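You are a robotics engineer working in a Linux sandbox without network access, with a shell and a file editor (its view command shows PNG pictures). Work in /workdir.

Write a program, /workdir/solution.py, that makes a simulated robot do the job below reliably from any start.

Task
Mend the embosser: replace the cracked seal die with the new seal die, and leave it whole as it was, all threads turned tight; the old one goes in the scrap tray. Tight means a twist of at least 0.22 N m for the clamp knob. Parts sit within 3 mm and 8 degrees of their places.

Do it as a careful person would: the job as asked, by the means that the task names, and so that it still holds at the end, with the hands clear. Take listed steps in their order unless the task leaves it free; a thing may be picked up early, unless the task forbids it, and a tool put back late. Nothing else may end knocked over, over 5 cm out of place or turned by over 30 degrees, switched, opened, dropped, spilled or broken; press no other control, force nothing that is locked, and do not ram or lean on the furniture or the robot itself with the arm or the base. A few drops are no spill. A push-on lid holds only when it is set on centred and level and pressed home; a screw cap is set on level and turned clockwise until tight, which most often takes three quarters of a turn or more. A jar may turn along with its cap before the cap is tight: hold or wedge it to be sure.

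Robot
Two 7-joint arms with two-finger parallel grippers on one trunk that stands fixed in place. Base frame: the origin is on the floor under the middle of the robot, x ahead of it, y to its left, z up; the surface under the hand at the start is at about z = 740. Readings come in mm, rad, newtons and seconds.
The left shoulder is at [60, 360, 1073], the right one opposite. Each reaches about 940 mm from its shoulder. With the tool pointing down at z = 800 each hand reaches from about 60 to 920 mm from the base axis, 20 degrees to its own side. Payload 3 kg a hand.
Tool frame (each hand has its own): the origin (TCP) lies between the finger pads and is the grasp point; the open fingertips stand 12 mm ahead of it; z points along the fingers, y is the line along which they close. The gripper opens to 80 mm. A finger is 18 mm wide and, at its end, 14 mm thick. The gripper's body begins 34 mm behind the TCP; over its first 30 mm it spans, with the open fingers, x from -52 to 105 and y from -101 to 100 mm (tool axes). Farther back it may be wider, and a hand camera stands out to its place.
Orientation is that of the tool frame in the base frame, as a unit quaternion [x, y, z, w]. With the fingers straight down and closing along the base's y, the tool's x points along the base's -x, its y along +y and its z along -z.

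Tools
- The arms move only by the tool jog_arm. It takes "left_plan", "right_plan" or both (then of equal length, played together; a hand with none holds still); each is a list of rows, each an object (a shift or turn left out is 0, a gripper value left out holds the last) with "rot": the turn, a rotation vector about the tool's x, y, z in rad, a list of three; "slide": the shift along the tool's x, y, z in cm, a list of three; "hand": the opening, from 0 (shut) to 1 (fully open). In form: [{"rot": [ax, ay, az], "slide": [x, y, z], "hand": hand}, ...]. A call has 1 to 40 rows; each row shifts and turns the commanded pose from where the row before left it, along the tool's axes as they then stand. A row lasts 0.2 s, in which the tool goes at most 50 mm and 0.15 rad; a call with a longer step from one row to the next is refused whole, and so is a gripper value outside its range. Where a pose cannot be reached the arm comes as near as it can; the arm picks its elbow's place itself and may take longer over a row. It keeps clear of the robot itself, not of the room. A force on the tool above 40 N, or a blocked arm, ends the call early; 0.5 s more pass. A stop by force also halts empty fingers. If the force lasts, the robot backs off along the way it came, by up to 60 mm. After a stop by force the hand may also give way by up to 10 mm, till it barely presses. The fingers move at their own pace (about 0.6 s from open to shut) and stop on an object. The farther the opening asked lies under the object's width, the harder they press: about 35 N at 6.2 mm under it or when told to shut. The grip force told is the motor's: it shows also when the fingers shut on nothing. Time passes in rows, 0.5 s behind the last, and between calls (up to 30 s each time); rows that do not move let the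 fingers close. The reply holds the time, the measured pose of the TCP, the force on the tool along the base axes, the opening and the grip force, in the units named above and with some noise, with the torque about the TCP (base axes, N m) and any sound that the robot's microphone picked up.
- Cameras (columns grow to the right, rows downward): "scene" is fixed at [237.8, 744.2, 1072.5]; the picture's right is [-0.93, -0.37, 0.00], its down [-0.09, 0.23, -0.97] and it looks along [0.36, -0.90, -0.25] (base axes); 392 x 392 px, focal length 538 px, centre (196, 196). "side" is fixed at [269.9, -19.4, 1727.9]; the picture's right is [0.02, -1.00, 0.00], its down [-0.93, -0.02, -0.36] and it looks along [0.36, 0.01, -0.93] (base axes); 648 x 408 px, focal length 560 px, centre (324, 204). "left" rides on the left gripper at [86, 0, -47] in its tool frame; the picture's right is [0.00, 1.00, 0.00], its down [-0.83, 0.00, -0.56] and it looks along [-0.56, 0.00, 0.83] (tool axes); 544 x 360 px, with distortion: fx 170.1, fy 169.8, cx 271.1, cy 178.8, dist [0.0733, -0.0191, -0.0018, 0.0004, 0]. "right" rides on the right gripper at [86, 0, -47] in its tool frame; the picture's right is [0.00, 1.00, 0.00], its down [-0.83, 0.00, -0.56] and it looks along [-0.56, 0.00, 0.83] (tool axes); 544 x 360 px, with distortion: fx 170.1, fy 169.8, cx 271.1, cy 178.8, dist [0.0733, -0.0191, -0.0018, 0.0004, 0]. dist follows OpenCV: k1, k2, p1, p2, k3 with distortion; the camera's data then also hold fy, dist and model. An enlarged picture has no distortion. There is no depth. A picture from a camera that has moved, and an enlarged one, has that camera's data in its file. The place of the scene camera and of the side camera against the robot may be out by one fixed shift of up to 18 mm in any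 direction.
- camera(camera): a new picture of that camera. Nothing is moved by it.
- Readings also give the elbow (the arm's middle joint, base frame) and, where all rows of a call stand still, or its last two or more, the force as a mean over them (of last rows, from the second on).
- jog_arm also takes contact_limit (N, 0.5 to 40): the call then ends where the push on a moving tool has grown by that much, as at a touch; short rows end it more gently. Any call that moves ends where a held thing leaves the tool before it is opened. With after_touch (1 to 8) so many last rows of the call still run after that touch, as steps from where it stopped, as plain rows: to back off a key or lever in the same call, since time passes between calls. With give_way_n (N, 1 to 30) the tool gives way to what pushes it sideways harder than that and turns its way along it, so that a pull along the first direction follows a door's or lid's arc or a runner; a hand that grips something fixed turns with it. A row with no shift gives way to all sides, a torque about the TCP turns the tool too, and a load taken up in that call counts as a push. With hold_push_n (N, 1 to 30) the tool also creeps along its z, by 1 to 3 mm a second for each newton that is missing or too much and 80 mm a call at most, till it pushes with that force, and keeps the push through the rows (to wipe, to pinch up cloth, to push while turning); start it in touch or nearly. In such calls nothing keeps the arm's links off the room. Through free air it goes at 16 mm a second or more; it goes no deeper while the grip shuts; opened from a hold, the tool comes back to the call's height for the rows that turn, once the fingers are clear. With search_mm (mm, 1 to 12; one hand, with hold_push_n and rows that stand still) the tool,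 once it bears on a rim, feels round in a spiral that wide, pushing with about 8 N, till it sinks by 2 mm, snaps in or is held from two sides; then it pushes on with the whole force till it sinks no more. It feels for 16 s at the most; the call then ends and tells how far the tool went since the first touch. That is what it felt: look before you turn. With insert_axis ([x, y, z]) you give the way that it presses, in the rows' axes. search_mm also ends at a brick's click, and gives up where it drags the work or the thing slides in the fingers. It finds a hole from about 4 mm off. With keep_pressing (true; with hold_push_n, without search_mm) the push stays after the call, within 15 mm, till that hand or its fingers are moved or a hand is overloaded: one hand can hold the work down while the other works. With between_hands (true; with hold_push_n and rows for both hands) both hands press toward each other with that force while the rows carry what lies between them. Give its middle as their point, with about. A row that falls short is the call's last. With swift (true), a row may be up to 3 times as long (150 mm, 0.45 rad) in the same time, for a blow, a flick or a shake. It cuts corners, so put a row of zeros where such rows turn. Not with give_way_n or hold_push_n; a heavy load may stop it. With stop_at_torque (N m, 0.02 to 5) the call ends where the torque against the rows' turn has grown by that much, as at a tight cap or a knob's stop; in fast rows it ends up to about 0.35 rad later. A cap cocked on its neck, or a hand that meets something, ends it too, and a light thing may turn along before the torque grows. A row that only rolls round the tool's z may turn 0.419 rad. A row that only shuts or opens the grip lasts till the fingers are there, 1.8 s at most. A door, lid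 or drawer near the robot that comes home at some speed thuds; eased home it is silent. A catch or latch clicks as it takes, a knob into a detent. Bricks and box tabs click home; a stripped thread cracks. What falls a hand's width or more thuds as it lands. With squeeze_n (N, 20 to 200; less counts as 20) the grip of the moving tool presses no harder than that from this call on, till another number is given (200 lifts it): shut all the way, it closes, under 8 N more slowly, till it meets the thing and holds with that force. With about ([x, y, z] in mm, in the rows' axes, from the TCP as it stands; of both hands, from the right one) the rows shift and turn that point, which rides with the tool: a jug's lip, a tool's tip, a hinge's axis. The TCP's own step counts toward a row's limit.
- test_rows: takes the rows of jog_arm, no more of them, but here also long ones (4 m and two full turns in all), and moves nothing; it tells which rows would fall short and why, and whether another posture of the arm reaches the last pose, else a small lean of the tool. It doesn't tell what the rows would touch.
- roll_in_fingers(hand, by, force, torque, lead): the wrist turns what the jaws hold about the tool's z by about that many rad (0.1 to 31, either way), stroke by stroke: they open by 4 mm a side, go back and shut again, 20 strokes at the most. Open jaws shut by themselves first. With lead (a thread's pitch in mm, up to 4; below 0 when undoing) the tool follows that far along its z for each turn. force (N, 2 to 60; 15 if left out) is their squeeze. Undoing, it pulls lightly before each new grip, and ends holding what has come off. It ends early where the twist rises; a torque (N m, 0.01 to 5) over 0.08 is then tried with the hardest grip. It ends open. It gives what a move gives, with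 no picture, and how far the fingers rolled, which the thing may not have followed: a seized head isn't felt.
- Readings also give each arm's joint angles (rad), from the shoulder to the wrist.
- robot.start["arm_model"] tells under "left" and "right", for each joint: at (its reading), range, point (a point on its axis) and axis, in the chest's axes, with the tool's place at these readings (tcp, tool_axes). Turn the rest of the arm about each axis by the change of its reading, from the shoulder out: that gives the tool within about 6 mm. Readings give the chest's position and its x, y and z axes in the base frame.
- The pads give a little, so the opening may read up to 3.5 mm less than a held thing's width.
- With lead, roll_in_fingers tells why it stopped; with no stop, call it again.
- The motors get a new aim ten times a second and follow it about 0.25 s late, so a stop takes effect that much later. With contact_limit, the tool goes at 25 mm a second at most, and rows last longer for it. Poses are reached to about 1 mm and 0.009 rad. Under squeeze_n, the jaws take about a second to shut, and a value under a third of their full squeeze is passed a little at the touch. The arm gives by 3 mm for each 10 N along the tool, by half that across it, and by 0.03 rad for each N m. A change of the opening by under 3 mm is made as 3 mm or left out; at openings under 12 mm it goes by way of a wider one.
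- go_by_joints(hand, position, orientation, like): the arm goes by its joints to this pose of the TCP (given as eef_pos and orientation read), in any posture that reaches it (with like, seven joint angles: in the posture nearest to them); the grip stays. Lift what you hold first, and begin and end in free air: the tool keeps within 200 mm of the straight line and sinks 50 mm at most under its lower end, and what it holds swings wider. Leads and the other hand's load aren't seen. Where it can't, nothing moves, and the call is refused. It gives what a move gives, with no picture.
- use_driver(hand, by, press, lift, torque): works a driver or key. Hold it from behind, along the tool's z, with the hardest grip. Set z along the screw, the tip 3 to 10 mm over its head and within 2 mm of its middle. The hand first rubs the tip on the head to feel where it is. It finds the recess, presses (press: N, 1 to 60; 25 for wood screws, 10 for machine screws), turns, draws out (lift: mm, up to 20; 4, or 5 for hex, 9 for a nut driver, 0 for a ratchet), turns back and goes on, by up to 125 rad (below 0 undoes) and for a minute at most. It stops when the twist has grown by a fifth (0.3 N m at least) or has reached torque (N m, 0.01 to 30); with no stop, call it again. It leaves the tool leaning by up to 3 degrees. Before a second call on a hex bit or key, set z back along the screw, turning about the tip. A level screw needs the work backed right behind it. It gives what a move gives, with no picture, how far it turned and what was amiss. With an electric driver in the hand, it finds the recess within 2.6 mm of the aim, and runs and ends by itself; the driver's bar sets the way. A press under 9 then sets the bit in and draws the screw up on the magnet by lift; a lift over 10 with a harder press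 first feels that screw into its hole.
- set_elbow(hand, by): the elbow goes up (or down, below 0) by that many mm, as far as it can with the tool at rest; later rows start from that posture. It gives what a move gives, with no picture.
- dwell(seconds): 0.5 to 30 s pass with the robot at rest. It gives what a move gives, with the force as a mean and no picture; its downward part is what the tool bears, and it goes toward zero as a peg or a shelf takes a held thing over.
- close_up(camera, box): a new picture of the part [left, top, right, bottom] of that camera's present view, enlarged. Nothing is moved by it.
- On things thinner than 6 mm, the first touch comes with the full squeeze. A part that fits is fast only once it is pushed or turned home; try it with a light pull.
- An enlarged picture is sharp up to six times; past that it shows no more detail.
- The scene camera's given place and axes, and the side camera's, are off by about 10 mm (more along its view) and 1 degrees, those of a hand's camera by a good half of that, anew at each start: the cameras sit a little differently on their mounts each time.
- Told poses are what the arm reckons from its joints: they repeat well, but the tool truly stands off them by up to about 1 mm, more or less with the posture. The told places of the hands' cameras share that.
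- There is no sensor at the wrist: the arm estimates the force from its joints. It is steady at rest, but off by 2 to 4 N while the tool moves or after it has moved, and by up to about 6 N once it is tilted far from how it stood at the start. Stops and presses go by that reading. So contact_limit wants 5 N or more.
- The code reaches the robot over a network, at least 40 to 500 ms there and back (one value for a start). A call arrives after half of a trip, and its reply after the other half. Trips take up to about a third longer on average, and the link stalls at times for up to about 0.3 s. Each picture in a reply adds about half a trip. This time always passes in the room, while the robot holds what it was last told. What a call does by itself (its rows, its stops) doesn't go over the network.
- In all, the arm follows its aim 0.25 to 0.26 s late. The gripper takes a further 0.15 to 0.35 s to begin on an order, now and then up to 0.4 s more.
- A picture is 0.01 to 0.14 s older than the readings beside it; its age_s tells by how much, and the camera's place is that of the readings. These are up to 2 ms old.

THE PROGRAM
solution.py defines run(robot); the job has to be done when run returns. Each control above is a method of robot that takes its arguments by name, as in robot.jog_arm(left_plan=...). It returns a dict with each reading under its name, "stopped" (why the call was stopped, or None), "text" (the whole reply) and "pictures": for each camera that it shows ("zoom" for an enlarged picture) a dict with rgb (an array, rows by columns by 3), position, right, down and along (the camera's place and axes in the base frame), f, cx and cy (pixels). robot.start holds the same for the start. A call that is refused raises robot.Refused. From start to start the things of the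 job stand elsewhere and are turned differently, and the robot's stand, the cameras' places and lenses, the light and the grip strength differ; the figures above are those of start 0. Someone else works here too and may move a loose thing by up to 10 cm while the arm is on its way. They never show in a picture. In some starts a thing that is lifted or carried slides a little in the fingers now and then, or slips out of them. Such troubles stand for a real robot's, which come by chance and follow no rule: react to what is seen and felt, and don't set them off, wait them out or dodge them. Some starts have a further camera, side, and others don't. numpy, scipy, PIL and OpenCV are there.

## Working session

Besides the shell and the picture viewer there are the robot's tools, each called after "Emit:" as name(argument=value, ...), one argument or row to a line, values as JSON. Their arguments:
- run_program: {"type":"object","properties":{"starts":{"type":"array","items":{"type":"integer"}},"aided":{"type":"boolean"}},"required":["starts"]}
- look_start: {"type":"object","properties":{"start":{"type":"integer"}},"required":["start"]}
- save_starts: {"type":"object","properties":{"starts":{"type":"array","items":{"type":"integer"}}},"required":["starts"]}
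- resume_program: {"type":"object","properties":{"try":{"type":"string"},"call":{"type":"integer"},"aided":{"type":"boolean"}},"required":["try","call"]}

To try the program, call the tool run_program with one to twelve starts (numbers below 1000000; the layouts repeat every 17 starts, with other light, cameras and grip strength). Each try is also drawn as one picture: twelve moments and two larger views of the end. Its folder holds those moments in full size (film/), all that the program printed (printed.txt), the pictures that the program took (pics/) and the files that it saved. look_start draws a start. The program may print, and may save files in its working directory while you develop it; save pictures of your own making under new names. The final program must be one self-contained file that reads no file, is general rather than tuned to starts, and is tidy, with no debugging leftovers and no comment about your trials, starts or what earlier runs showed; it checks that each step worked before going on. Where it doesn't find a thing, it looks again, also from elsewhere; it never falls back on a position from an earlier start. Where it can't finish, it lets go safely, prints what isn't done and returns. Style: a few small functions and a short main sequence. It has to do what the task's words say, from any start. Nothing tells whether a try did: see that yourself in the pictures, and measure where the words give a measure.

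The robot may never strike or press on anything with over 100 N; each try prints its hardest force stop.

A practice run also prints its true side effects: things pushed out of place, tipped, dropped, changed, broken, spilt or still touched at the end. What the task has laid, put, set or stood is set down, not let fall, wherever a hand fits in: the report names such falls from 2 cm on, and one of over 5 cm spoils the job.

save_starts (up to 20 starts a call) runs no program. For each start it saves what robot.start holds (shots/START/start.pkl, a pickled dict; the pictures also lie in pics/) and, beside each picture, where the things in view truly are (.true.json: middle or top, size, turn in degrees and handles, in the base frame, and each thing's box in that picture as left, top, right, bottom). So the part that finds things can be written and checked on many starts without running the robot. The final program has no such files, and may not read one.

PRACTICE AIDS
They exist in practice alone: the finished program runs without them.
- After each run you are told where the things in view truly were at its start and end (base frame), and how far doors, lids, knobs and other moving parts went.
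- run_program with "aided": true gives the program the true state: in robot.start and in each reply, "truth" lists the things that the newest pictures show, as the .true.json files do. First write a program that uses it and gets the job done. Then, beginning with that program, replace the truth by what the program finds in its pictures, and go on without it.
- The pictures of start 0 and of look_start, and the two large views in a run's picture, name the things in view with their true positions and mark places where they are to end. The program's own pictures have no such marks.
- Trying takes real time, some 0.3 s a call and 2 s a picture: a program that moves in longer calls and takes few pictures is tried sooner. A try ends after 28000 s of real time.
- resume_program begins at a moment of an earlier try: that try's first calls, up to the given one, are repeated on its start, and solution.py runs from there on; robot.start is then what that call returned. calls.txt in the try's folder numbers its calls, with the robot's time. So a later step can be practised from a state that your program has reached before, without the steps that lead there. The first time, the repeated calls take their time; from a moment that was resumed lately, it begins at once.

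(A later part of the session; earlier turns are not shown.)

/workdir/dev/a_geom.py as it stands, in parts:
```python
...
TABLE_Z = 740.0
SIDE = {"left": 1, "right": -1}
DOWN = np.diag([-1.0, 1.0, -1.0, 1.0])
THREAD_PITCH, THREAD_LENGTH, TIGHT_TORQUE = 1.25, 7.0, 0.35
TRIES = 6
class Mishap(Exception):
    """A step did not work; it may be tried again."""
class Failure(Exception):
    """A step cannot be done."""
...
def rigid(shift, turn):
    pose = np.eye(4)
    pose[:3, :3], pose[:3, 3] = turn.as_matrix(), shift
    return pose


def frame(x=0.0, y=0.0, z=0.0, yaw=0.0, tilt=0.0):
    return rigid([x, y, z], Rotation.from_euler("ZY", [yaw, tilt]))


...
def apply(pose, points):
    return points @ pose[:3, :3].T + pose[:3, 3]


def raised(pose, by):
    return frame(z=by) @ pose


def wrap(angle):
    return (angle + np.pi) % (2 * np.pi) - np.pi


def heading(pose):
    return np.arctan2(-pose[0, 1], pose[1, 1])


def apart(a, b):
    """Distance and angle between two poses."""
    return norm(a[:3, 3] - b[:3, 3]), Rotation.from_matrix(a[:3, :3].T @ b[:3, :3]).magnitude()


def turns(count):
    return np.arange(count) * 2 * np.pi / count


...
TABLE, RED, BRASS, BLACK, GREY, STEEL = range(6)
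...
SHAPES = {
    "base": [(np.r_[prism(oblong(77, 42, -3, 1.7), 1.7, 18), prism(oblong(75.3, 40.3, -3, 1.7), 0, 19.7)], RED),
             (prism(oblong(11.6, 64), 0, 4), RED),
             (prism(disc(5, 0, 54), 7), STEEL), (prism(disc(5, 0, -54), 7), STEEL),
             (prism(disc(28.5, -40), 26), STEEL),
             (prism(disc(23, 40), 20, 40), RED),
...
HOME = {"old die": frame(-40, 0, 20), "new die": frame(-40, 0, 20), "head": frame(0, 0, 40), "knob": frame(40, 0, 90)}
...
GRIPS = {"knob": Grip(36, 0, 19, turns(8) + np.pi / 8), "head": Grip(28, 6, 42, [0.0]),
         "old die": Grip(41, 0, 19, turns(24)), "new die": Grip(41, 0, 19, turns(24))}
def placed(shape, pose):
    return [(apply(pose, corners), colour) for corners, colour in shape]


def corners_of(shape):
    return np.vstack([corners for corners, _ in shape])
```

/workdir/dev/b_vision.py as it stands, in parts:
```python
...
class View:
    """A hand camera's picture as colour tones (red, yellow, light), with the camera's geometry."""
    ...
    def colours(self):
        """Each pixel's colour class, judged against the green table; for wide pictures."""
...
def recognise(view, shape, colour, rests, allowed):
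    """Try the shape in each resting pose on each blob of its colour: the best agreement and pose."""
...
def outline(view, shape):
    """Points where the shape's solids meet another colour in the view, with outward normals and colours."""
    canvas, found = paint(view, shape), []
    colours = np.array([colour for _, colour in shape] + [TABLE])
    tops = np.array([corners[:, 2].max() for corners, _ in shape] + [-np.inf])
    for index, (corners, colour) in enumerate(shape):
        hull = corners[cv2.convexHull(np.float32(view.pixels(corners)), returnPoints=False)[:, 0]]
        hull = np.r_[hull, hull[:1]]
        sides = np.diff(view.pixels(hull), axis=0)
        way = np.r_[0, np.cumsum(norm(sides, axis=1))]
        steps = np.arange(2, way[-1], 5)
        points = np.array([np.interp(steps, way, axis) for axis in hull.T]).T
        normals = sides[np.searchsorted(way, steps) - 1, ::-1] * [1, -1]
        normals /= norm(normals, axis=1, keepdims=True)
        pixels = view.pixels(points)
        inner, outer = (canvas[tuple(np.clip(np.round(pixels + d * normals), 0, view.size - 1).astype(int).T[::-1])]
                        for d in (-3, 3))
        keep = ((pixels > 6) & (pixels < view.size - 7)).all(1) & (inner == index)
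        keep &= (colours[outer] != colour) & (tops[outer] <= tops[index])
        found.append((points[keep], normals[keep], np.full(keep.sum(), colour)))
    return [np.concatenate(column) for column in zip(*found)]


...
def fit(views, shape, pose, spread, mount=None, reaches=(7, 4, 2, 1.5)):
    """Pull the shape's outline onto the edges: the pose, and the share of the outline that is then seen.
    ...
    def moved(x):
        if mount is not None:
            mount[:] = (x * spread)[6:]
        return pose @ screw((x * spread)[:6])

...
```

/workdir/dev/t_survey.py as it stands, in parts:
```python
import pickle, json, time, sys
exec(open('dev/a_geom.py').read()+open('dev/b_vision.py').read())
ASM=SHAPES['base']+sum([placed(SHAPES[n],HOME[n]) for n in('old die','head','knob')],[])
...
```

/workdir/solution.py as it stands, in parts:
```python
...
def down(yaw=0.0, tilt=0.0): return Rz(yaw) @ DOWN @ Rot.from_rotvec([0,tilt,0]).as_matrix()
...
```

```bash
cd /workdir; python3 - <<'EOF'
s=open('dev/a_geom.py').read()
s+='''
def along(polygon, sides, step):
    """Evenly spaced points on a closed polygon whose sides have these lengths, and the side of each."""
    way = np.r_[0, np.cumsum(sides)]
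    steps = np.arange(step / 2, way[-1], step)
    points = [np.interp(steps, way, np.r_[axis, axis[0]]) for axis in polygon.T]
    return np.array(points).T, np.searchsorted(way, steps) - 1


def rims(shape):
    """Points along the level edges of an upright shape."""
    points = []
    for corners, _ in shape:
        for z in np.unique(corners[:, 2]):
            level = corners[corners[:, 2] == z]
            level = level[cv2.convexHull(np.float32(level[:, :2]), returnPoints=False)[:, 0]]
            points.append(along(level, norm(np.roll(level, -1, 0) - level, axis=1), 8)[0])
    return np.vstack(points)


RIMS = {name: rims(shape) for name, shape in SHAPES.items()}

'''
open('dev/a_geom.py','w').write(s)
s=open('dev/b_vision.py').read()
a=s.index("        hull = np.r_[hull, hull[:1]]"); b=s.index("        normals /= norm")
s=s[:a]+'''        sides = view.pixels(np.roll(hull, -1, 0)) - view.pixels(hull)
        points, side = along(hull, norm(sides, axis=1), 5)
        normals = sides[side, ::-1] * [1, -1]
'''+s[b:]
open('dev/b_vision.py','w').write(s)
EOF
cat > dev/c_move.py <<'EOF'

# ---------------------------------------------------------------- moving

MAP_X, MAP_Y = np.meshgrid(np.arange(200, 1100, 10.0), np.arange(-700, 700, 10.0), indexing="ij")
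MAP = np.dstack([MAP_X, MAP_Y, np.full_like(MAP_X, TABLE_Z)])
Hold = namedtuple("Hold", "name inside width")


def shoulder(hand):
    return np.array([60.0, 360.0 * SIDE[hand], 1073.0])


def twist(hand, pose):
    """How far the last wrist joint would stand from the middle of its range."""
    x, y, _ = pose[:3, 3] - shoulder(hand)
    return wrap(heading(pose) - np.arctan2(y, x) + 0.865 * SIDE[hand])


def strain(hand, pose):
    """0 for an easy pose, more near the arm's limits, infinite beyond them."""
    back = shoulder(hand) - pose[:3, 3] + 207 * pose[:3, 2]
    depth = back @ pose[:3, 2]
    stretch = np.hypot(depth, norm(back - depth * pose[:3, 2]) - 88)
    turned = abs(twist(hand, pose))
    if stretch > 714 or turned > 2.72:
        return np.inf
    return max(0, stretch - 670) / 12 + max(0, turned - 2.2) * 3


def gripper(opening):
    """Boxes (low corner, high corner) round the fingers, body, wrist and camera, in the tool frame."""
    return np.array([[[-10, -opening / 2 - 15, -8], [10, opening / 2 + 15, 12]],
                     [[-12, -opening / 2 - 30, -34], [12, opening / 2 + 30, -8]],
                     [[-36, -104, -130], [36, 104, -34]],
                     [[-60, -75, -330], [60, 75, -85]],
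                     [[66, -18, -130], [107, 18, -28]]])


def gap(pose, boxes, points):
    """The least distance from the points to the boxes that ride with this pose."""
    local = apply(inv(pose), points[norm(points[:, :2] - pose[:2, 3], axis=1) < 260])[:, None]
    outside = np.maximum(0, np.maximum(boxes[:, 0] - local, local - boxes[:, 1]))
    return np.sqrt((outside ** 2).sum(2).min(initial=1e4))


def between(hand, start, goal, step):
    """Poses along the straight way, turning the way round that the wrist allows."""
    turn = wrap(heading(goal) - heading(start))
    turn -= 2 * np.pi * np.round((turn - twist(hand, goal) + twist(hand, start)) / (2 * np.pi))
    lean = Rotation.from_matrix((inv(start) @ frame(yaw=-turn) @ goal)[:3, :3]).as_rotvec()
    shift = goal[:3, 3] - start[:3, 3]
    count = int(max(norm(shift) / step, (abs(turn) + norm(lean)) / 0.14)) + 1
    return [rigid(start[:3, 3] + t * shift, Rotation.from_rotvec([0, 0, t * turn])
                  * Rotation.from_matrix(start[:3, :3]) * Rotation.from_rotvec(t * lean))
            for t in np.linspace(0, 1, count + 1)]


class Cell:
    """The robot, one hand at work at a time, and what it has learnt about the table."""

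    def __init__(self, robot):
        self.robot, self.readings = robot, dict(robot.start)
        self.hand, self.held = None, None
        self.mounts = {hand: np.zeros(6) for hand in SIDE}
        self.bases = {}
        self.loose = {}
        self.base, self.fitted = None, {"old die", "head", "knob"}
        self.bare = np.zeros(MAP_X.shape, bool)

    def call(self, control, **arguments):
        reply = getattr(self.robot, control)(**arguments)
        self.readings.update(reply)
        if self.held and self.opening() < self.held.width - 6:
            self.loose[self.held.name] = frame(*(self.tool() @ self.held.inside)[:2, 3], TABLE_Z)
            name, self.held = self.held.name, None
            raise Mishap(f"the {name} slipped out of the fingers")
        return reply

    def jog(self, rows, **options):
        return self.call("jog_arm", **{self.hand + "_plan": rows}, **options)

    def tool(self):
        return rigid(self.readings[self.hand + "_eef_pos"], Rotation.from_quat(self.readings[self.hand + "_orientation"]))

    def opening(self):
        return self.readings[self.hand + "_opening"]

    def pose(self, name):
        if name == "base":
            return self.base
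        return self.base @ HOME[name] if name in self.fitted else self.loose[name]

    def assembly(self):
        return SHAPES["base"] + [solid for name in sorted(self.fitted) for solid in placed(SHAPES[name], HOME[name])]

    def things(self, without=None):
        """Points on all known things."""
        names = list(self.loose) + (["base", *self.fitted] if self.base is not None else [])
        return np.vstack([np.zeros((0, 3))] + [apply(self.pose(name), RIMS[name]) for name in names if name != without])

    def obstacles(self, without=None):
        """Points on the known things, and on a steep slope that rises over all that was never seen as bare table."""
        height = np.minimum(21 * cv2.distanceTransform(np.uint8(~self.bare), cv2.DIST_L2, 3), 300)
        slope = (height > 25) & (height < 300)
        return np.r_[self.things(without), MAP[slope] + height[slope, None] * [0, 0, 1]]

    def move(self, goal, step=40, **options):
        """Go straight to the goal; True where a touch ended the move."""
        path = between(self.hand, self.tool(), goal, step)
        steps = [inv(a) @ b for a, b in zip(path, path[1:])]
        rows = [{"slide": (s[:3, 3] / 10).tolist(), "rot": Rotation.from_matrix(s[:3, :3]).as_rotvec().tolist()}
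                for s in steps]
        for first in range(0, len(rows), 40):
            if self.jog(rows[first:first + 40], **options)["stopped"]:
                if "contact_limit" in options:
                    return True
                break
        distance, angle = apart(self.tool(), goal)
        if distance > 6 or angle > 0.08:
            raise Mishap("the arm stopped short of its goal")
        return False

    def travel(self, goal):
        """Go up, across at the lowest height that clears everything, and down."""
        start, boxes, points = self.tool(), gripper(self.opening()), self.obstacles()
        if self.held:
            load = apply(self.held.inside, RIMS[self.held.name])
            boxes = np.r_[boxes, [[load.min(0), load.max(0)]]]
        if apart(start, goal)[1] > 0.1 or norm((start - goal)[:2, 3]) > 5:
            for z in np.arange(max(start[2, 3], goal[2, 3]), TABLE_Z + 400, 10):
                ends = [raised(pose, z - pose[2, 3]) for pose in (start, goal)]
                if all(gap(pose, boxes, points) > 14 for pose in between(self.hand, *ends, 10)):
                    break
            for end, neighbour in zip(ends, (start, goal)):
                if abs(end[2, 3] - neighbour[2, 3]) > 1:
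                    self.move(end, 25 if self.held else 40)
        self.move(goal, 25 if self.held else 40)

    def grip(self, opening):
        self.jog([{"hand": min(opening / 80, 1.0)}])

    def stand_back(self):
        self.move(raised(self.tool(), max(0, TABLE_Z + 230 - self.tool()[2, 3])))
        self.move(frame(430, 400 * SIDE[self.hand], TABLE_Z + 300) @ DOWN)

    def look(self, points=None):
        """A wide view, whose bare table goes on the map, or an enlarged view of these points."""
        mount = self.mounts[self.hand]
        if points is None:
            view = View(self.call("camera", camera=self.hand)["pictures"][self.hand], mount)
            table = cv2.erode(np.uint8(view.colours() == TABLE), np.ones((3, 3)), borderValue=0)
            table[int(0.8 * len(table)):] = 0
            self.bare |= cv2.remap(table, np.float32(view.pixels(MAP)), None, cv2.INTER_NEAREST) > 0
            return view
        wide = self.wide_view()
        pixels = wide.pixels(points)
        half = np.clip((np.ptp(pixels, axis=0) / wide.size).max() * 0.5 + 0.04, 0.12, 0.5) * wide.size
        middle = np.clip((pixels.min(0) + pixels.max(0)) / 2, half, wide.size - half)
        box = np.round(np.r_[middle - half, middle + half]).astype(int).tolist()
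        return View(self.call("close_up", camera=self.hand, box=box)["pictures"]["zoom"], mount)

    def wide_view(self):
        """The geometry of the hand's camera as it now stands, without a new picture."""
        start = self.robot.start
        view = View(start["pictures"][self.hand], self.mounts[self.hand])
        first = rigid(start[self.hand + "_eef_pos"], Rotation.from_quat(start[self.hand + "_orientation"]))
        view.told = self.tool() @ inv(first) @ view.told
        return view

EOF
cat > dev/d_task.py <<'EOF'

# ---------------------------------------------------------------- finding

FLAT = [6, 6, 0.01, 1e-4, 1e-4, 0.3]
LOOKS = {"base": (RED, 24), "head": (RED, 24), "tray": (GREY, 24), "knob": (BLACK, 5), "old die": (BRASS, 8), "new die": (BRASS, 8)}


def spot(cell, view, name):
    """Recognise a thing in a wide view and note its rough pose; False if it is not there."""
    colour, count = LOOKS[name]
    others = [cell.pose(other)[:2, 3] for other in ("old die", "new die") if other != name and
              (other in cell.loose or other in cell.fitted and cell.base is not None)]
    score, pose = recognise(view, cell.assembly() if name == "base" else SHAPES[name], colour,
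                            [frame(yaw=yaw) for yaw in turns(count)],
                            lambda p: 250 < p[0] < 1000 and abs(p[1]) < 650
                            and all(norm(p[:2] - other) > 25 for other in others))
    if score < 0.7:
        return False
    if name == "base":
        cell.base = pose
    else:
        cell.loose[name] = pose
    local = apply(inv(pose), MAP)[..., :2]
    cell.bare |= ((local > RIMS[name][:, :2].min(0) - 25) & (local < RIMS[name][:, :2].max(0) + 25)).all(2)
    return True


def search(cell, names):
    """Look over the table from above, from one place after another, till all these things are seen."""
    missing = set(names)
    for x, y, yaw in [(560, 200, 0), (680, 60, 0), (450, 100, 0), (600, 300, -1.2), (600, -100, 0.6)]:
        for hand in [cell.hand] if cell.held else SIDE:
            use(cell, hand)
            goal = frame(x, y * SIDE[hand], TABLE_Z + 330, yaw * SIDE[hand], 0.15) @ DOWN
            cell.move(raised(cell.tool(), max(0, goal[2, 3] - cell.tool()[2, 3])))
            cell.move(goal)
            view = cell.look()
            missing -= {name for name in sorted(missing) if spot(cell, view, name)}
        if not missing:
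            return
    raise Failure("could not find the " + " and the ".join(sorted(missing)))


def use(cell, hand):
    """Make this the working hand, with the other one out of its way."""
    if hand != cell.hand:
        cell.hand = "left" if hand == "right" else "right"
        if abs(cell.tool()[1, 3]) < 390 or cell.tool()[2, 3] < TABLE_Z + 280:
            cell.stand_back()
    cell.hand, cell.base = hand, cell.bases.get(hand, cell.base)


def viewpoint(cell, target, yaw, aside=0.0):
    """A clear pose, turned about like this, that holds the camera over the target or that far short of it."""
    points, boxes, options = cell.obstacles(), gripper(80), []
    for turn, height, back, way in product(turns(12), (110, 150, 190), (0, 40, 80), (0, 50, 100, 150)):
        cost = abs(wrap(turn)) * 1.5 + height / 60 + abs(back - aside) / 25 + way / 20
        home = shoulder(cell.hand)[:2] - target[:2]
        pose = frame(*(target[:2] + way * home / norm(home)), target[2] + height, yaw + turn) @ frame(86 - back) @ DOWN
        options.append((cost + strain(cell.hand, pose), pose))
    for cost, pose in sorted(options, key=lambda option: option[0]):
        if cost < np.inf and gap(pose, boxes, points) > (60 if cell.held else 25):
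            return pose
    raise Mishap("there is no place to look from")


def calibrate(cell):
    """See the embosser from several sides, to learn both its pose and how this hand's camera sits."""
    views, side = [], -SIDE[cell.hand]
    for yaw, aside in ((-1.0 * side, 40), (0, 0), (1.4 * side, 40), (2.9 * side, 40)):
        cell.travel(viewpoint(cell, cell.base[:3, 3] + [0, 0, 60], yaw, aside))
        views.append(cell.look(apply(cell.base, corners_of(cell.assembly()))))
    starts = [fit(views, cell.assembly(), cell.base @ frame(yaw=yaw), [15, 15, 0.01, 1e-4, 1e-4, 0.3], reaches=(16, 10, 7))
              for yaw in (-0.1, 0, 0.1)]
    rough = max(starts, key=lambda start: start[1])[0]
    base, seen = fit(views, cell.assembly(), rough, FLAT, cell.mounts[cell.hand], (10, 7, 4, 2, 1.5))
    if seen < 0.6:
        cell.mounts[cell.hand][:] = 0
        raise Mishap("the embosser's outline does not fit the pictures")
    cell.base = cell.bases[cell.hand] = base


def measure(cell, name, yaws=(0,)):
    """Fit a loose thing in an enlarged view from where the hand stands; False if it is not where it was."""
    pose = cell.loose[name]
    view = cell.look(apply(pose, RIMS[name]))
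    found, seen = max((fit([view], SHAPES[name], pose @ frame(yaw=yaw), FLAT) for yaw in yaws), key=lambda f: f[1])
    if seen > 0.6:
        cell.loose[name] = found
    return seen > 0.6


def locate(cell, name):
    """Measure a loose thing from right above it, following it if it has been moved."""
    for _ in range(4):
        before = cell.loose.pop(name)
        cell.loose[name] = before
        cell.travel(viewpoint(cell, before[:3, 3] + [0, 0, RIMS[name][:, 2].max()], heading(cell.tool())))
        if not spot(cell, cell.look(), name):
            hand = cell.hand
            search(cell, [name])
            use(cell, hand)
        elif apart(before, cell.loose[name])[0] < 40:
            if measure(cell, name, turns(8) if "die" in name else (-0.15, 0, 0.15)):
                return
    raise Mishap(f"the {name} could not be measured")


def inspect_load(cell):
    """Measure how the held thing now sits in the fingers."""
    name, pose = cell.held.name, cell.tool() @ cell.held.inside
    view = cell.look(apply(pose, RIMS[name]))
    found, seen = fit([view], SHAPES[name], pose, [2, 2, 2, 0.05, 0.05, 0.05], reaches=(5, 3, 1.5))
    return found, seen


# ---------------------------------------------------------------- planning

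def effort(hand, pose, opening, points):
    """The cost of having the fingers at this pose: the arm's strain and the want of room."""
    cost = strain(hand, pose)
    if cost < np.inf:
        room = gap(pose, gripper(opening), points[points[:, 2] > pose[2, 3] - 10])
        cost += max(0, 25 - room) / 4 if room > 3 else np.inf
    return cost


def grasps(name, upright):
    grip = GRIPS[name]
    for yaw, tilt in product(grip.yaws, (0,) if upright else (0, -0.26, 0.26, 0.52)):
        yield 8 * abs(tilt) + (1.5 * abs(wrap(2 * yaw)) if "die" in name else 0), frame(grip.x, 0, grip.z, yaw, tilt) @ DOWN


def plan(cell, name, goals, hands, upright=False):
    """The cheapest (hand, tool pose on the thing, goal) that takes the thing to one of the goals, or None."""
    points, opening = cell.obstacles(without=name), GRIPS[name].width + 10
    if cell.held:
        picks = [(0, cell.hand, inv(cell.held.inside))]
    else:
        picks = [(cost + effort(hand, cell.pose(name) @ grasp, opening, points) + 0.5 * (hand != cell.hand), hand, grasp)
                 for hand, (cost, grasp) in product(hands, grasps(name, upright))]
    least, best = np.inf, None
    for pick_cost, hand, grasp in sorted(picks, key=lambda pick: pick[0]):
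        for goal_cost, goal in sorted(goals, key=lambda goal: goal[0]):
            if pick_cost + goal_cost >= least:
                break
            cost = pick_cost + goal_cost + effort(hand, goal @ grasp, opening, points)
            if cost < least:
                least, best = cost, (hand, grasp, goal)
    return best


def resting_places(cell, name):
    """Roomy places on the table within both hands' reach, with their costs."""
    points, goals = cell.obstacles(without=name)[::2, :2], []
    now = cell.tool() @ cell.held.inside if cell.held else cell.pose(name)
    for place in MAP[::3, ::3][cell.bare[::3, ::3]]:
        reach = max(norm((place - shoulder(hand))[:2]) for hand in SIDE)
        if place[0] > 380 and reach < 760:
            room = norm(points - place[:2], axis=1).min() - RIMS[name][:, 0].max()
            cost = norm((place - now[:3, 3])[:2]) / 150 + max(0, (110 if name == "head" else 80) - room) / 10
            goals += [(cost + abs(wrap(yaw)), frame(*place, heading(cell.base) + yaw)) for yaw in turns(8) if room > 45]
    return goals


def targets(cell, name, where):
    if where == "table":
        return resting_places(cell, name)
    if where == "tray":
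        return [(np.hypot(x, y) / 12, cell.loose["tray"] @ frame(x, y, 4, yaw))
                for x, y, yaw in product((-14, 0, 14), (-24, -12, 0, 12, 24), turns(12))]
    if name == "knob":
        return [(0, cell.base @ HOME[name] @ frame(z=THREAD_LENGTH, yaw=yaw)) for yaw in turns(16)]
    return [(0, cell.base @ HOME[name])]


def route(cell, name, where, hands):
    """Plan to take the thing there in one go or, failing that, to a better place on the table."""
    for place, upright in ((where, where == "embosser" or name in cell.fitted), ("table", name in cell.fitted)):
        best = plan(cell, name, targets(cell, name, place), hands, upright)
        if best:
            return place, *best
    raise Mishap(f"the {name} cannot be reached")


# ---------------------------------------------------------------- handling

def pick(cell, name, where):
    use(cell, route(cell, name, where, SIDE)[1])
    if cell.hand not in cell.bases:
        calibrate(cell)
    if where == "tray":
        locate(cell, "tray")
    if name in cell.loose:
        locate(cell, name)
    grasp, width = route(cell, name, where, [cell.hand])[2], GRIPS[name].width
    cell.grip(width + 11)
    cell.travel(raised(cell.pose(name) @ grasp, 60 if name == "head" else 35))
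    if name in cell.loose and not measure(cell, name):
        raise Mishap(f"the {name} has been moved")
    goal = cell.pose(name) @ grasp
    cell.move(raised(goal, 22), 15)
    if cell.move(goal, 4, contact_limit=7) and cell.tool()[2, 3] > goal[2, 3] + 3:
        raise Mishap(f"the fingers met something over the {name}")
    pose = cell.pose(name)
    if name == "knob" and name in cell.fitted:
        unscrew(cell)
        pose = cell.tool() @ inv(grasp)
    cell.grip(0)
    if abs(cell.opening() - width) > 4:
        raise Mishap(f"the fingers did not close on the {name}")
    cell.held = Hold(name, inv(cell.tool()) @ pose, cell.opening())
    lift = 75 if name == "head" and name in cell.fitted else 20
    cell.fitted.discard(name)
    cell.loose.pop(name, None)
    cell.move(raised(cell.tool(), lift), 6)
    inspect_load(cell)


def unscrew(cell):
    for _ in range(6):
        reply = cell.call("roll_in_fingers", hand=cell.hand, by=-31, lead=-THREAD_PITCH, force=60)
        if "come off" in (reply["stopped"] or ""):
            return
    raise Mishap("the knob did not come off")


def tighten(cell):
    rolled = 0.0
    for _ in range(5):
        reply = cell.call("roll_in_fingers", hand=cell.hand, by=31, lead=THREAD_PITCH, force=15, torque=TIGHT_TORQUE)
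        if reply["stopped"]:
            return
    raise Mishap("the knob did not get tight")


def sink(cell, name, goal):
    """Lower the held part into its fit, feeling for the opening where it lands on a rim."""
    for _ in range(5):
        cell.move(raised(cell.tool(), goal[2, 3] - 2.5 - cell.tool()[2, 3]), 3, contact_limit=5)
        if cell.tool()[2, 3] < goal[2, 3] + 2:
            return
        cell.jog([{}] * 5, hold_push_n={"head": 2, "knob": 5}.get(name, 8), search_mm=3)
    raise Mishap(f"the {name} did not go into its place")


def put(cell, name, where):
    """Set the held thing down; True if that is where it was meant to go."""
    place, _, grasp, goal = route(cell, name, where, [cell.hand])
    rim = {"head": 64, "knob": 7}.get(name, 6) if place == "embosser" else 24 if place == "tray" else 0
    cell.travel(raised(goal @ grasp, rim + 20))
    if place == "tray":
        before = cell.loose["tray"]
        if not measure(cell, "tray") or apart(before, cell.loose["tray"])[0] > 6:
            locate(cell, "tray")
            raise Mishap("the tray has been moved")
    inspect_load(cell)
    goal = goal @ grasp
    cell.move(raised(goal, rim + 6), 8)
    if place == "embosser":
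        sink(cell, name, goal)
    elif cell.move(raised(goal, -4), 3, contact_limit=6) and cell.tool()[2, 3] > goal[2, 3] + 5:
        raise Mishap(f"the {name} met something on the way down")
    pose, cell.held = cell.tool() @ cell.held.inside, None
    if place == "embosser":
        cell.fitted.add(name)
        if name == "knob":
            tighten(cell)
    else:
        cell.loose[name] = frame(*pose[:2, 3], TABLE_Z + 4 * (place == "tray"), heading(pose))
    cell.grip(GRIPS[name].width + 11)
    cell.move(raised(cell.tool(), 60), 15)
    return place == where


def bring(cell, name, where):
    for _ in range(TRIES):
        try:
            if not cell.held:
                pick(cell, name, where)
            if put(cell, name, where):
                return
        except Mishap as mishap:
            print("Trying again:", mishap)
            if not cell.held:
                cell.grip(max(cell.opening(), GRIPS[name].width + 11))
            cell.move(raised(cell.tool(), 40), 15)
    raise Failure(f"the {name} could not be brought to the {where}")


STEPS = [("knob", "table"), ("head", "table"), ("old die", "tray"),
         ("new die", "embosser"), ("head", "embosser"), ("knob", "embosser")]


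def run(robot):
    cell = Cell(robot)
    search(cell, ["base", "tray", "new die"])
    for name, where in STEPS:
        bring(cell, name, where)
    cell.stand_back()
    print("The embosser is mended.")
EOF
cat > dev/z_dev.py <<'EOF'


# ================= development wrapper (not part of the final program)
import pickle as _pk, traceback as _tb, time as _tm, json as _js
_TN={'base':'embosser head','head':'embosser head','knob':'clamp knob','old die':'cracked seal die','new die':'seal die','tray':'scrap tray'}
class _Proxy:
    def __init__(s,r):
        s._r=r; s.start=r.start; s.Refused=r.Refused; s.n=0; s.truth={}; s.shots=[]; s.last=dict(r.start); s.note(r.start); s.f=open('log.txt','w'); s.base0=None
    def note(s,r):
        for t in r.get('truth',[]) or []:
            if 'centre' in t: s.truth[t['name']]=dict(t,n=s.n)
    def log(s,*a): print(*a,file=s.f,flush=True)
    def __getattr__(s,name):
        def f(**kw):
            s.n+=1; r=getattr(s._r,name)(**kw); s.note(r); s.last.update(r)
            h=kw.get('hand') or kw.get('camera') or ('left' if 'left_plan' in kw else 'right')
            if name in('camera','close_up'):
                p=dict(list(r['pictures'].values())[0]); p['rgb']=cv2.imencode('.png',p['rgb'],[cv2.IMWRITE_PNG_COMPRESSION,3])[1]
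                st=[x.name for x in _tb.extract_stack()]
                p.update(n=s.n,hand=h,truth=dict(s.truth),tool=_C.tool(),opening=_C.opening(),mount=_C.mounts[h].copy(),stack=st[-7:-1],held=_C.held and tuple(_C.held),fitted=set(_C.fitted),loose=dict(_C.loose),base=_C.base); s.shots.append(p)
                s.log(s.n,name,h,'<',st[-4],st[-5])
            else:
                o={k:v for k,v in kw.items() if not k.endswith('_plan') and k!='hand'}
                pl=kw.get(h+'_plan'); ex=[l[:140] for l in r['text'].split('\n') if not l.startswith(('left_','right_','chest','time_s','stops so')) and 'joints allow' not in l and l!=r['stopped'] and not l.startswith('stopped')]
                R=Rotation.from_quat(r[h+'_orientation']).as_matrix()
                s.log(s.n,name[:4],'t%.0f'%r['time_s'],h[0],len(pl) if pl else '',o or '',r[h+'_eef_pos'],'yaw %.0f'%np.degrees(np.arctan2(-R[0,1],R[1,1])),'F',r[h+'_contact_force'],'Mz',r[h+'_moment'][2],'op',r[h+'_opening'],r[h+'_grip_force'],(r['stopped'] or '').split(';')[0][-75:],ex or '')
            return r
        return f
def _true(name):
    t=_P.truth.get(_TN[name])
    if name=='base': t=_P.base0
    if t is None: return None
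    a=np.radians(t['yaw']+90); p=frame(*t['centre'],a)
    return p@frame(-2.5 if 'die' in name else 0,0,{'base':-66,'head':-26,'knob':-12,'tray':-14}.get(name,-8))
def _err(name,pose):
    t=_true(name)
    e=Rotation.from_matrix(pose[:3,:3]).as_euler('ZYX',degrees=True)
    s='%s at %s ypr %s'%(name,np.round(pose[:3,3],1),np.round(e,1))
    if t is None: return s
    per={'knob':8,'tray':2}.get(name,1)
    return s+' ERR %s %.1f tilt %s'%(np.round(pose[:3,3]-t[:3,3],1),np.degrees(wrap(per*(heading(pose)-heading(t)))/per),_P.truth[_TN[name]].get('tilt'))
def _wrap(fn,after):
    f=globals()[fn]
    def g(*a,**k):
        t=_tm.process_time(); r=f(*a,**k); after(r,_tm.process_time()-t,*a,**k); return r
    globals()[fn]=g
_seen=[]
_wrap('fit',lambda r,t,*a,**k:_seen.append(round(float(r[1]),2)))
_wrap('recognise',lambda r,t,*a,**k:_seen.append(round(float(r[0]),2)))
def _pop():
    s=list(_seen); _seen.clear(); return s
_wrap('spot',lambda r,t,c,v,n,*a,**k:_P.log('   spot',n,r,_pop(),_err(n,c.pose(n)) if r else '','%.1fs'%t))
_wrap('measure',lambda r,t,c,n,*a,**k:_P.log('   measure',bool(r),_pop(),_err(n,c.pose(n)),'%.1fs'%t))
_wrap('calibrate',lambda r,t,c:_P.log('   calibrate',c.hand,_pop(),_err('base',c.base),np.round(c.mounts[c.hand][:3],1),np.round(np.degrees(c.mounts[c.hand][3:]),2),'%.1fs'%t))
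_wrap('route',lambda r,t,c,n,w,h:_P.log('   route',n,w,'->',r[0],r[1],'grasp yaw %.0f tilt %.0f'%(np.degrees(heading(r[2])),np.degrees(np.arccos(min(1,-r[2][2,2])))),'goal',np.round(r[3][:3,3]),'%.0f'%np.degrees(heading(r[3])),'%.1fs'%t))
exec(open('/dev/null').read())
_wrap('inspect_load',lambda r,t,c,*a:_P.log('   load',_pop(),'EXPECT',_err(c.held.name,c.tool()@c.held.inside),'\n        FIT',_err(c.held.name,r[0]) if r else ''))
_Cell=Cell
def Cell(robot):
    global _C
    _C=_Cell(robot); return _C
_run=run; _print=print
def print(*a,**k):
    _print(*a,**k)
    if 'file' not in k: _P.log('>>>',*a)
def run(robot):
    global _P
    _P=_Proxy(robot); _P.base0=_P.truth.get('embosser head')
    try: _run(_P)
    except Exception: _P.log(_tb.format_exc()); _print(_tb.format_exc()[-600:])
    finally: _pk.dump(dict(shots=_P.shots,bare=_C.bare,base0=_P.base0),open('shots.pkl','wb'))
EOF
sed -i "/exec(open('\/dev\/null')/d" dev/z_dev.py
cat > dev/build.sh <<'EOF'
cd /workdir; cat dev/a_geom.py dev/b_vision.py dev/c_move.py dev/d_task.py > dev/clean.py
if [ "$1" = clean ]; then cp dev/clean.py solution.py; else cat dev/clean.py dev/z_dev.py > solution.py; fi
python3 -m py_compile solution.py; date
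EOF
bash dev/build.sh
```

```text
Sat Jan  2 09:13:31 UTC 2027
```

Emit:
run_program(
  starts=[0],
  aided=true,
)

```text
start 0: the program ran to its end; ended at 28 s after 22 calls; force stops 0; side effects: none; picture: runs/013_start0/film.png
truly, at the start (base frame, mm): seal die middle [587.0, -179.0, 748.0], turned 122.0 degrees; embosser head middle [630.0, -50.0, 806.0], turned -90.0 degrees; clamp knob middle [670.0, -50.0, 842.0], turned -90.0 degrees; cracked seal die middle [592.0, -50.0, 768.0], turned -90.0 degrees; scrap tray top [625.0, 230.0, 744.0], turned -90.0 degrees; scrap tray middle [625.0, 230.0, 754.0], turned -90.0 degrees; embosser plunger middle [590.0, -50.0, 815.0], slid to -0.0 (shut 0.0, open 4.0); leaflet middle [938.0, -167.0, 873.0], turned -89.0 degrees
truly, at the end (base frame, mm): seal die middle [587.0, -179.0, 748.0], turned 122.0 degrees; embosser head middle [630.0, -50.0, 806.0], turned -90.0 degrees; clamp knob middle [670.0, -50.0, 842.0], turned -90.0 degrees; cracked seal die middle [592.0, -50.0, 768.0], turned -90.0 degrees; scrap tray top [625.0, 230.0, 744.0], turned -90.0 degrees; scrap tray middle [625.0, 230.0, 754.0], turned -90.0 degrees
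truly, parts that move: embosser plunger slides from 0 (shut) to 4 (open) mm: -0 at the start, -0 to -0 on the way, -0 at the end
Trying again: the knob cannot be reached
Trying again: the knob cannot be reached
Trying again: the knob cannot be reached
Trying again: the knob cannot be reached
Trying again: the knob cannot be reached
Trying again: the knob cannot be reached
Traceback (most recent call last):
  File "solution.py", line 839, in run
    try: _run(_P)
         ~~~~^^^^
  File "solution.py", line 769, in run
    bring(cell, name, where)
    ~~~~~^^^^^^^^^^^^^^^^^^^
  File "solution.py", line 758, in bring
    raise Failure(f"the {name} could not be brought to the {where}")
<run_path>.Failure: the knob could not be brought to the table
```

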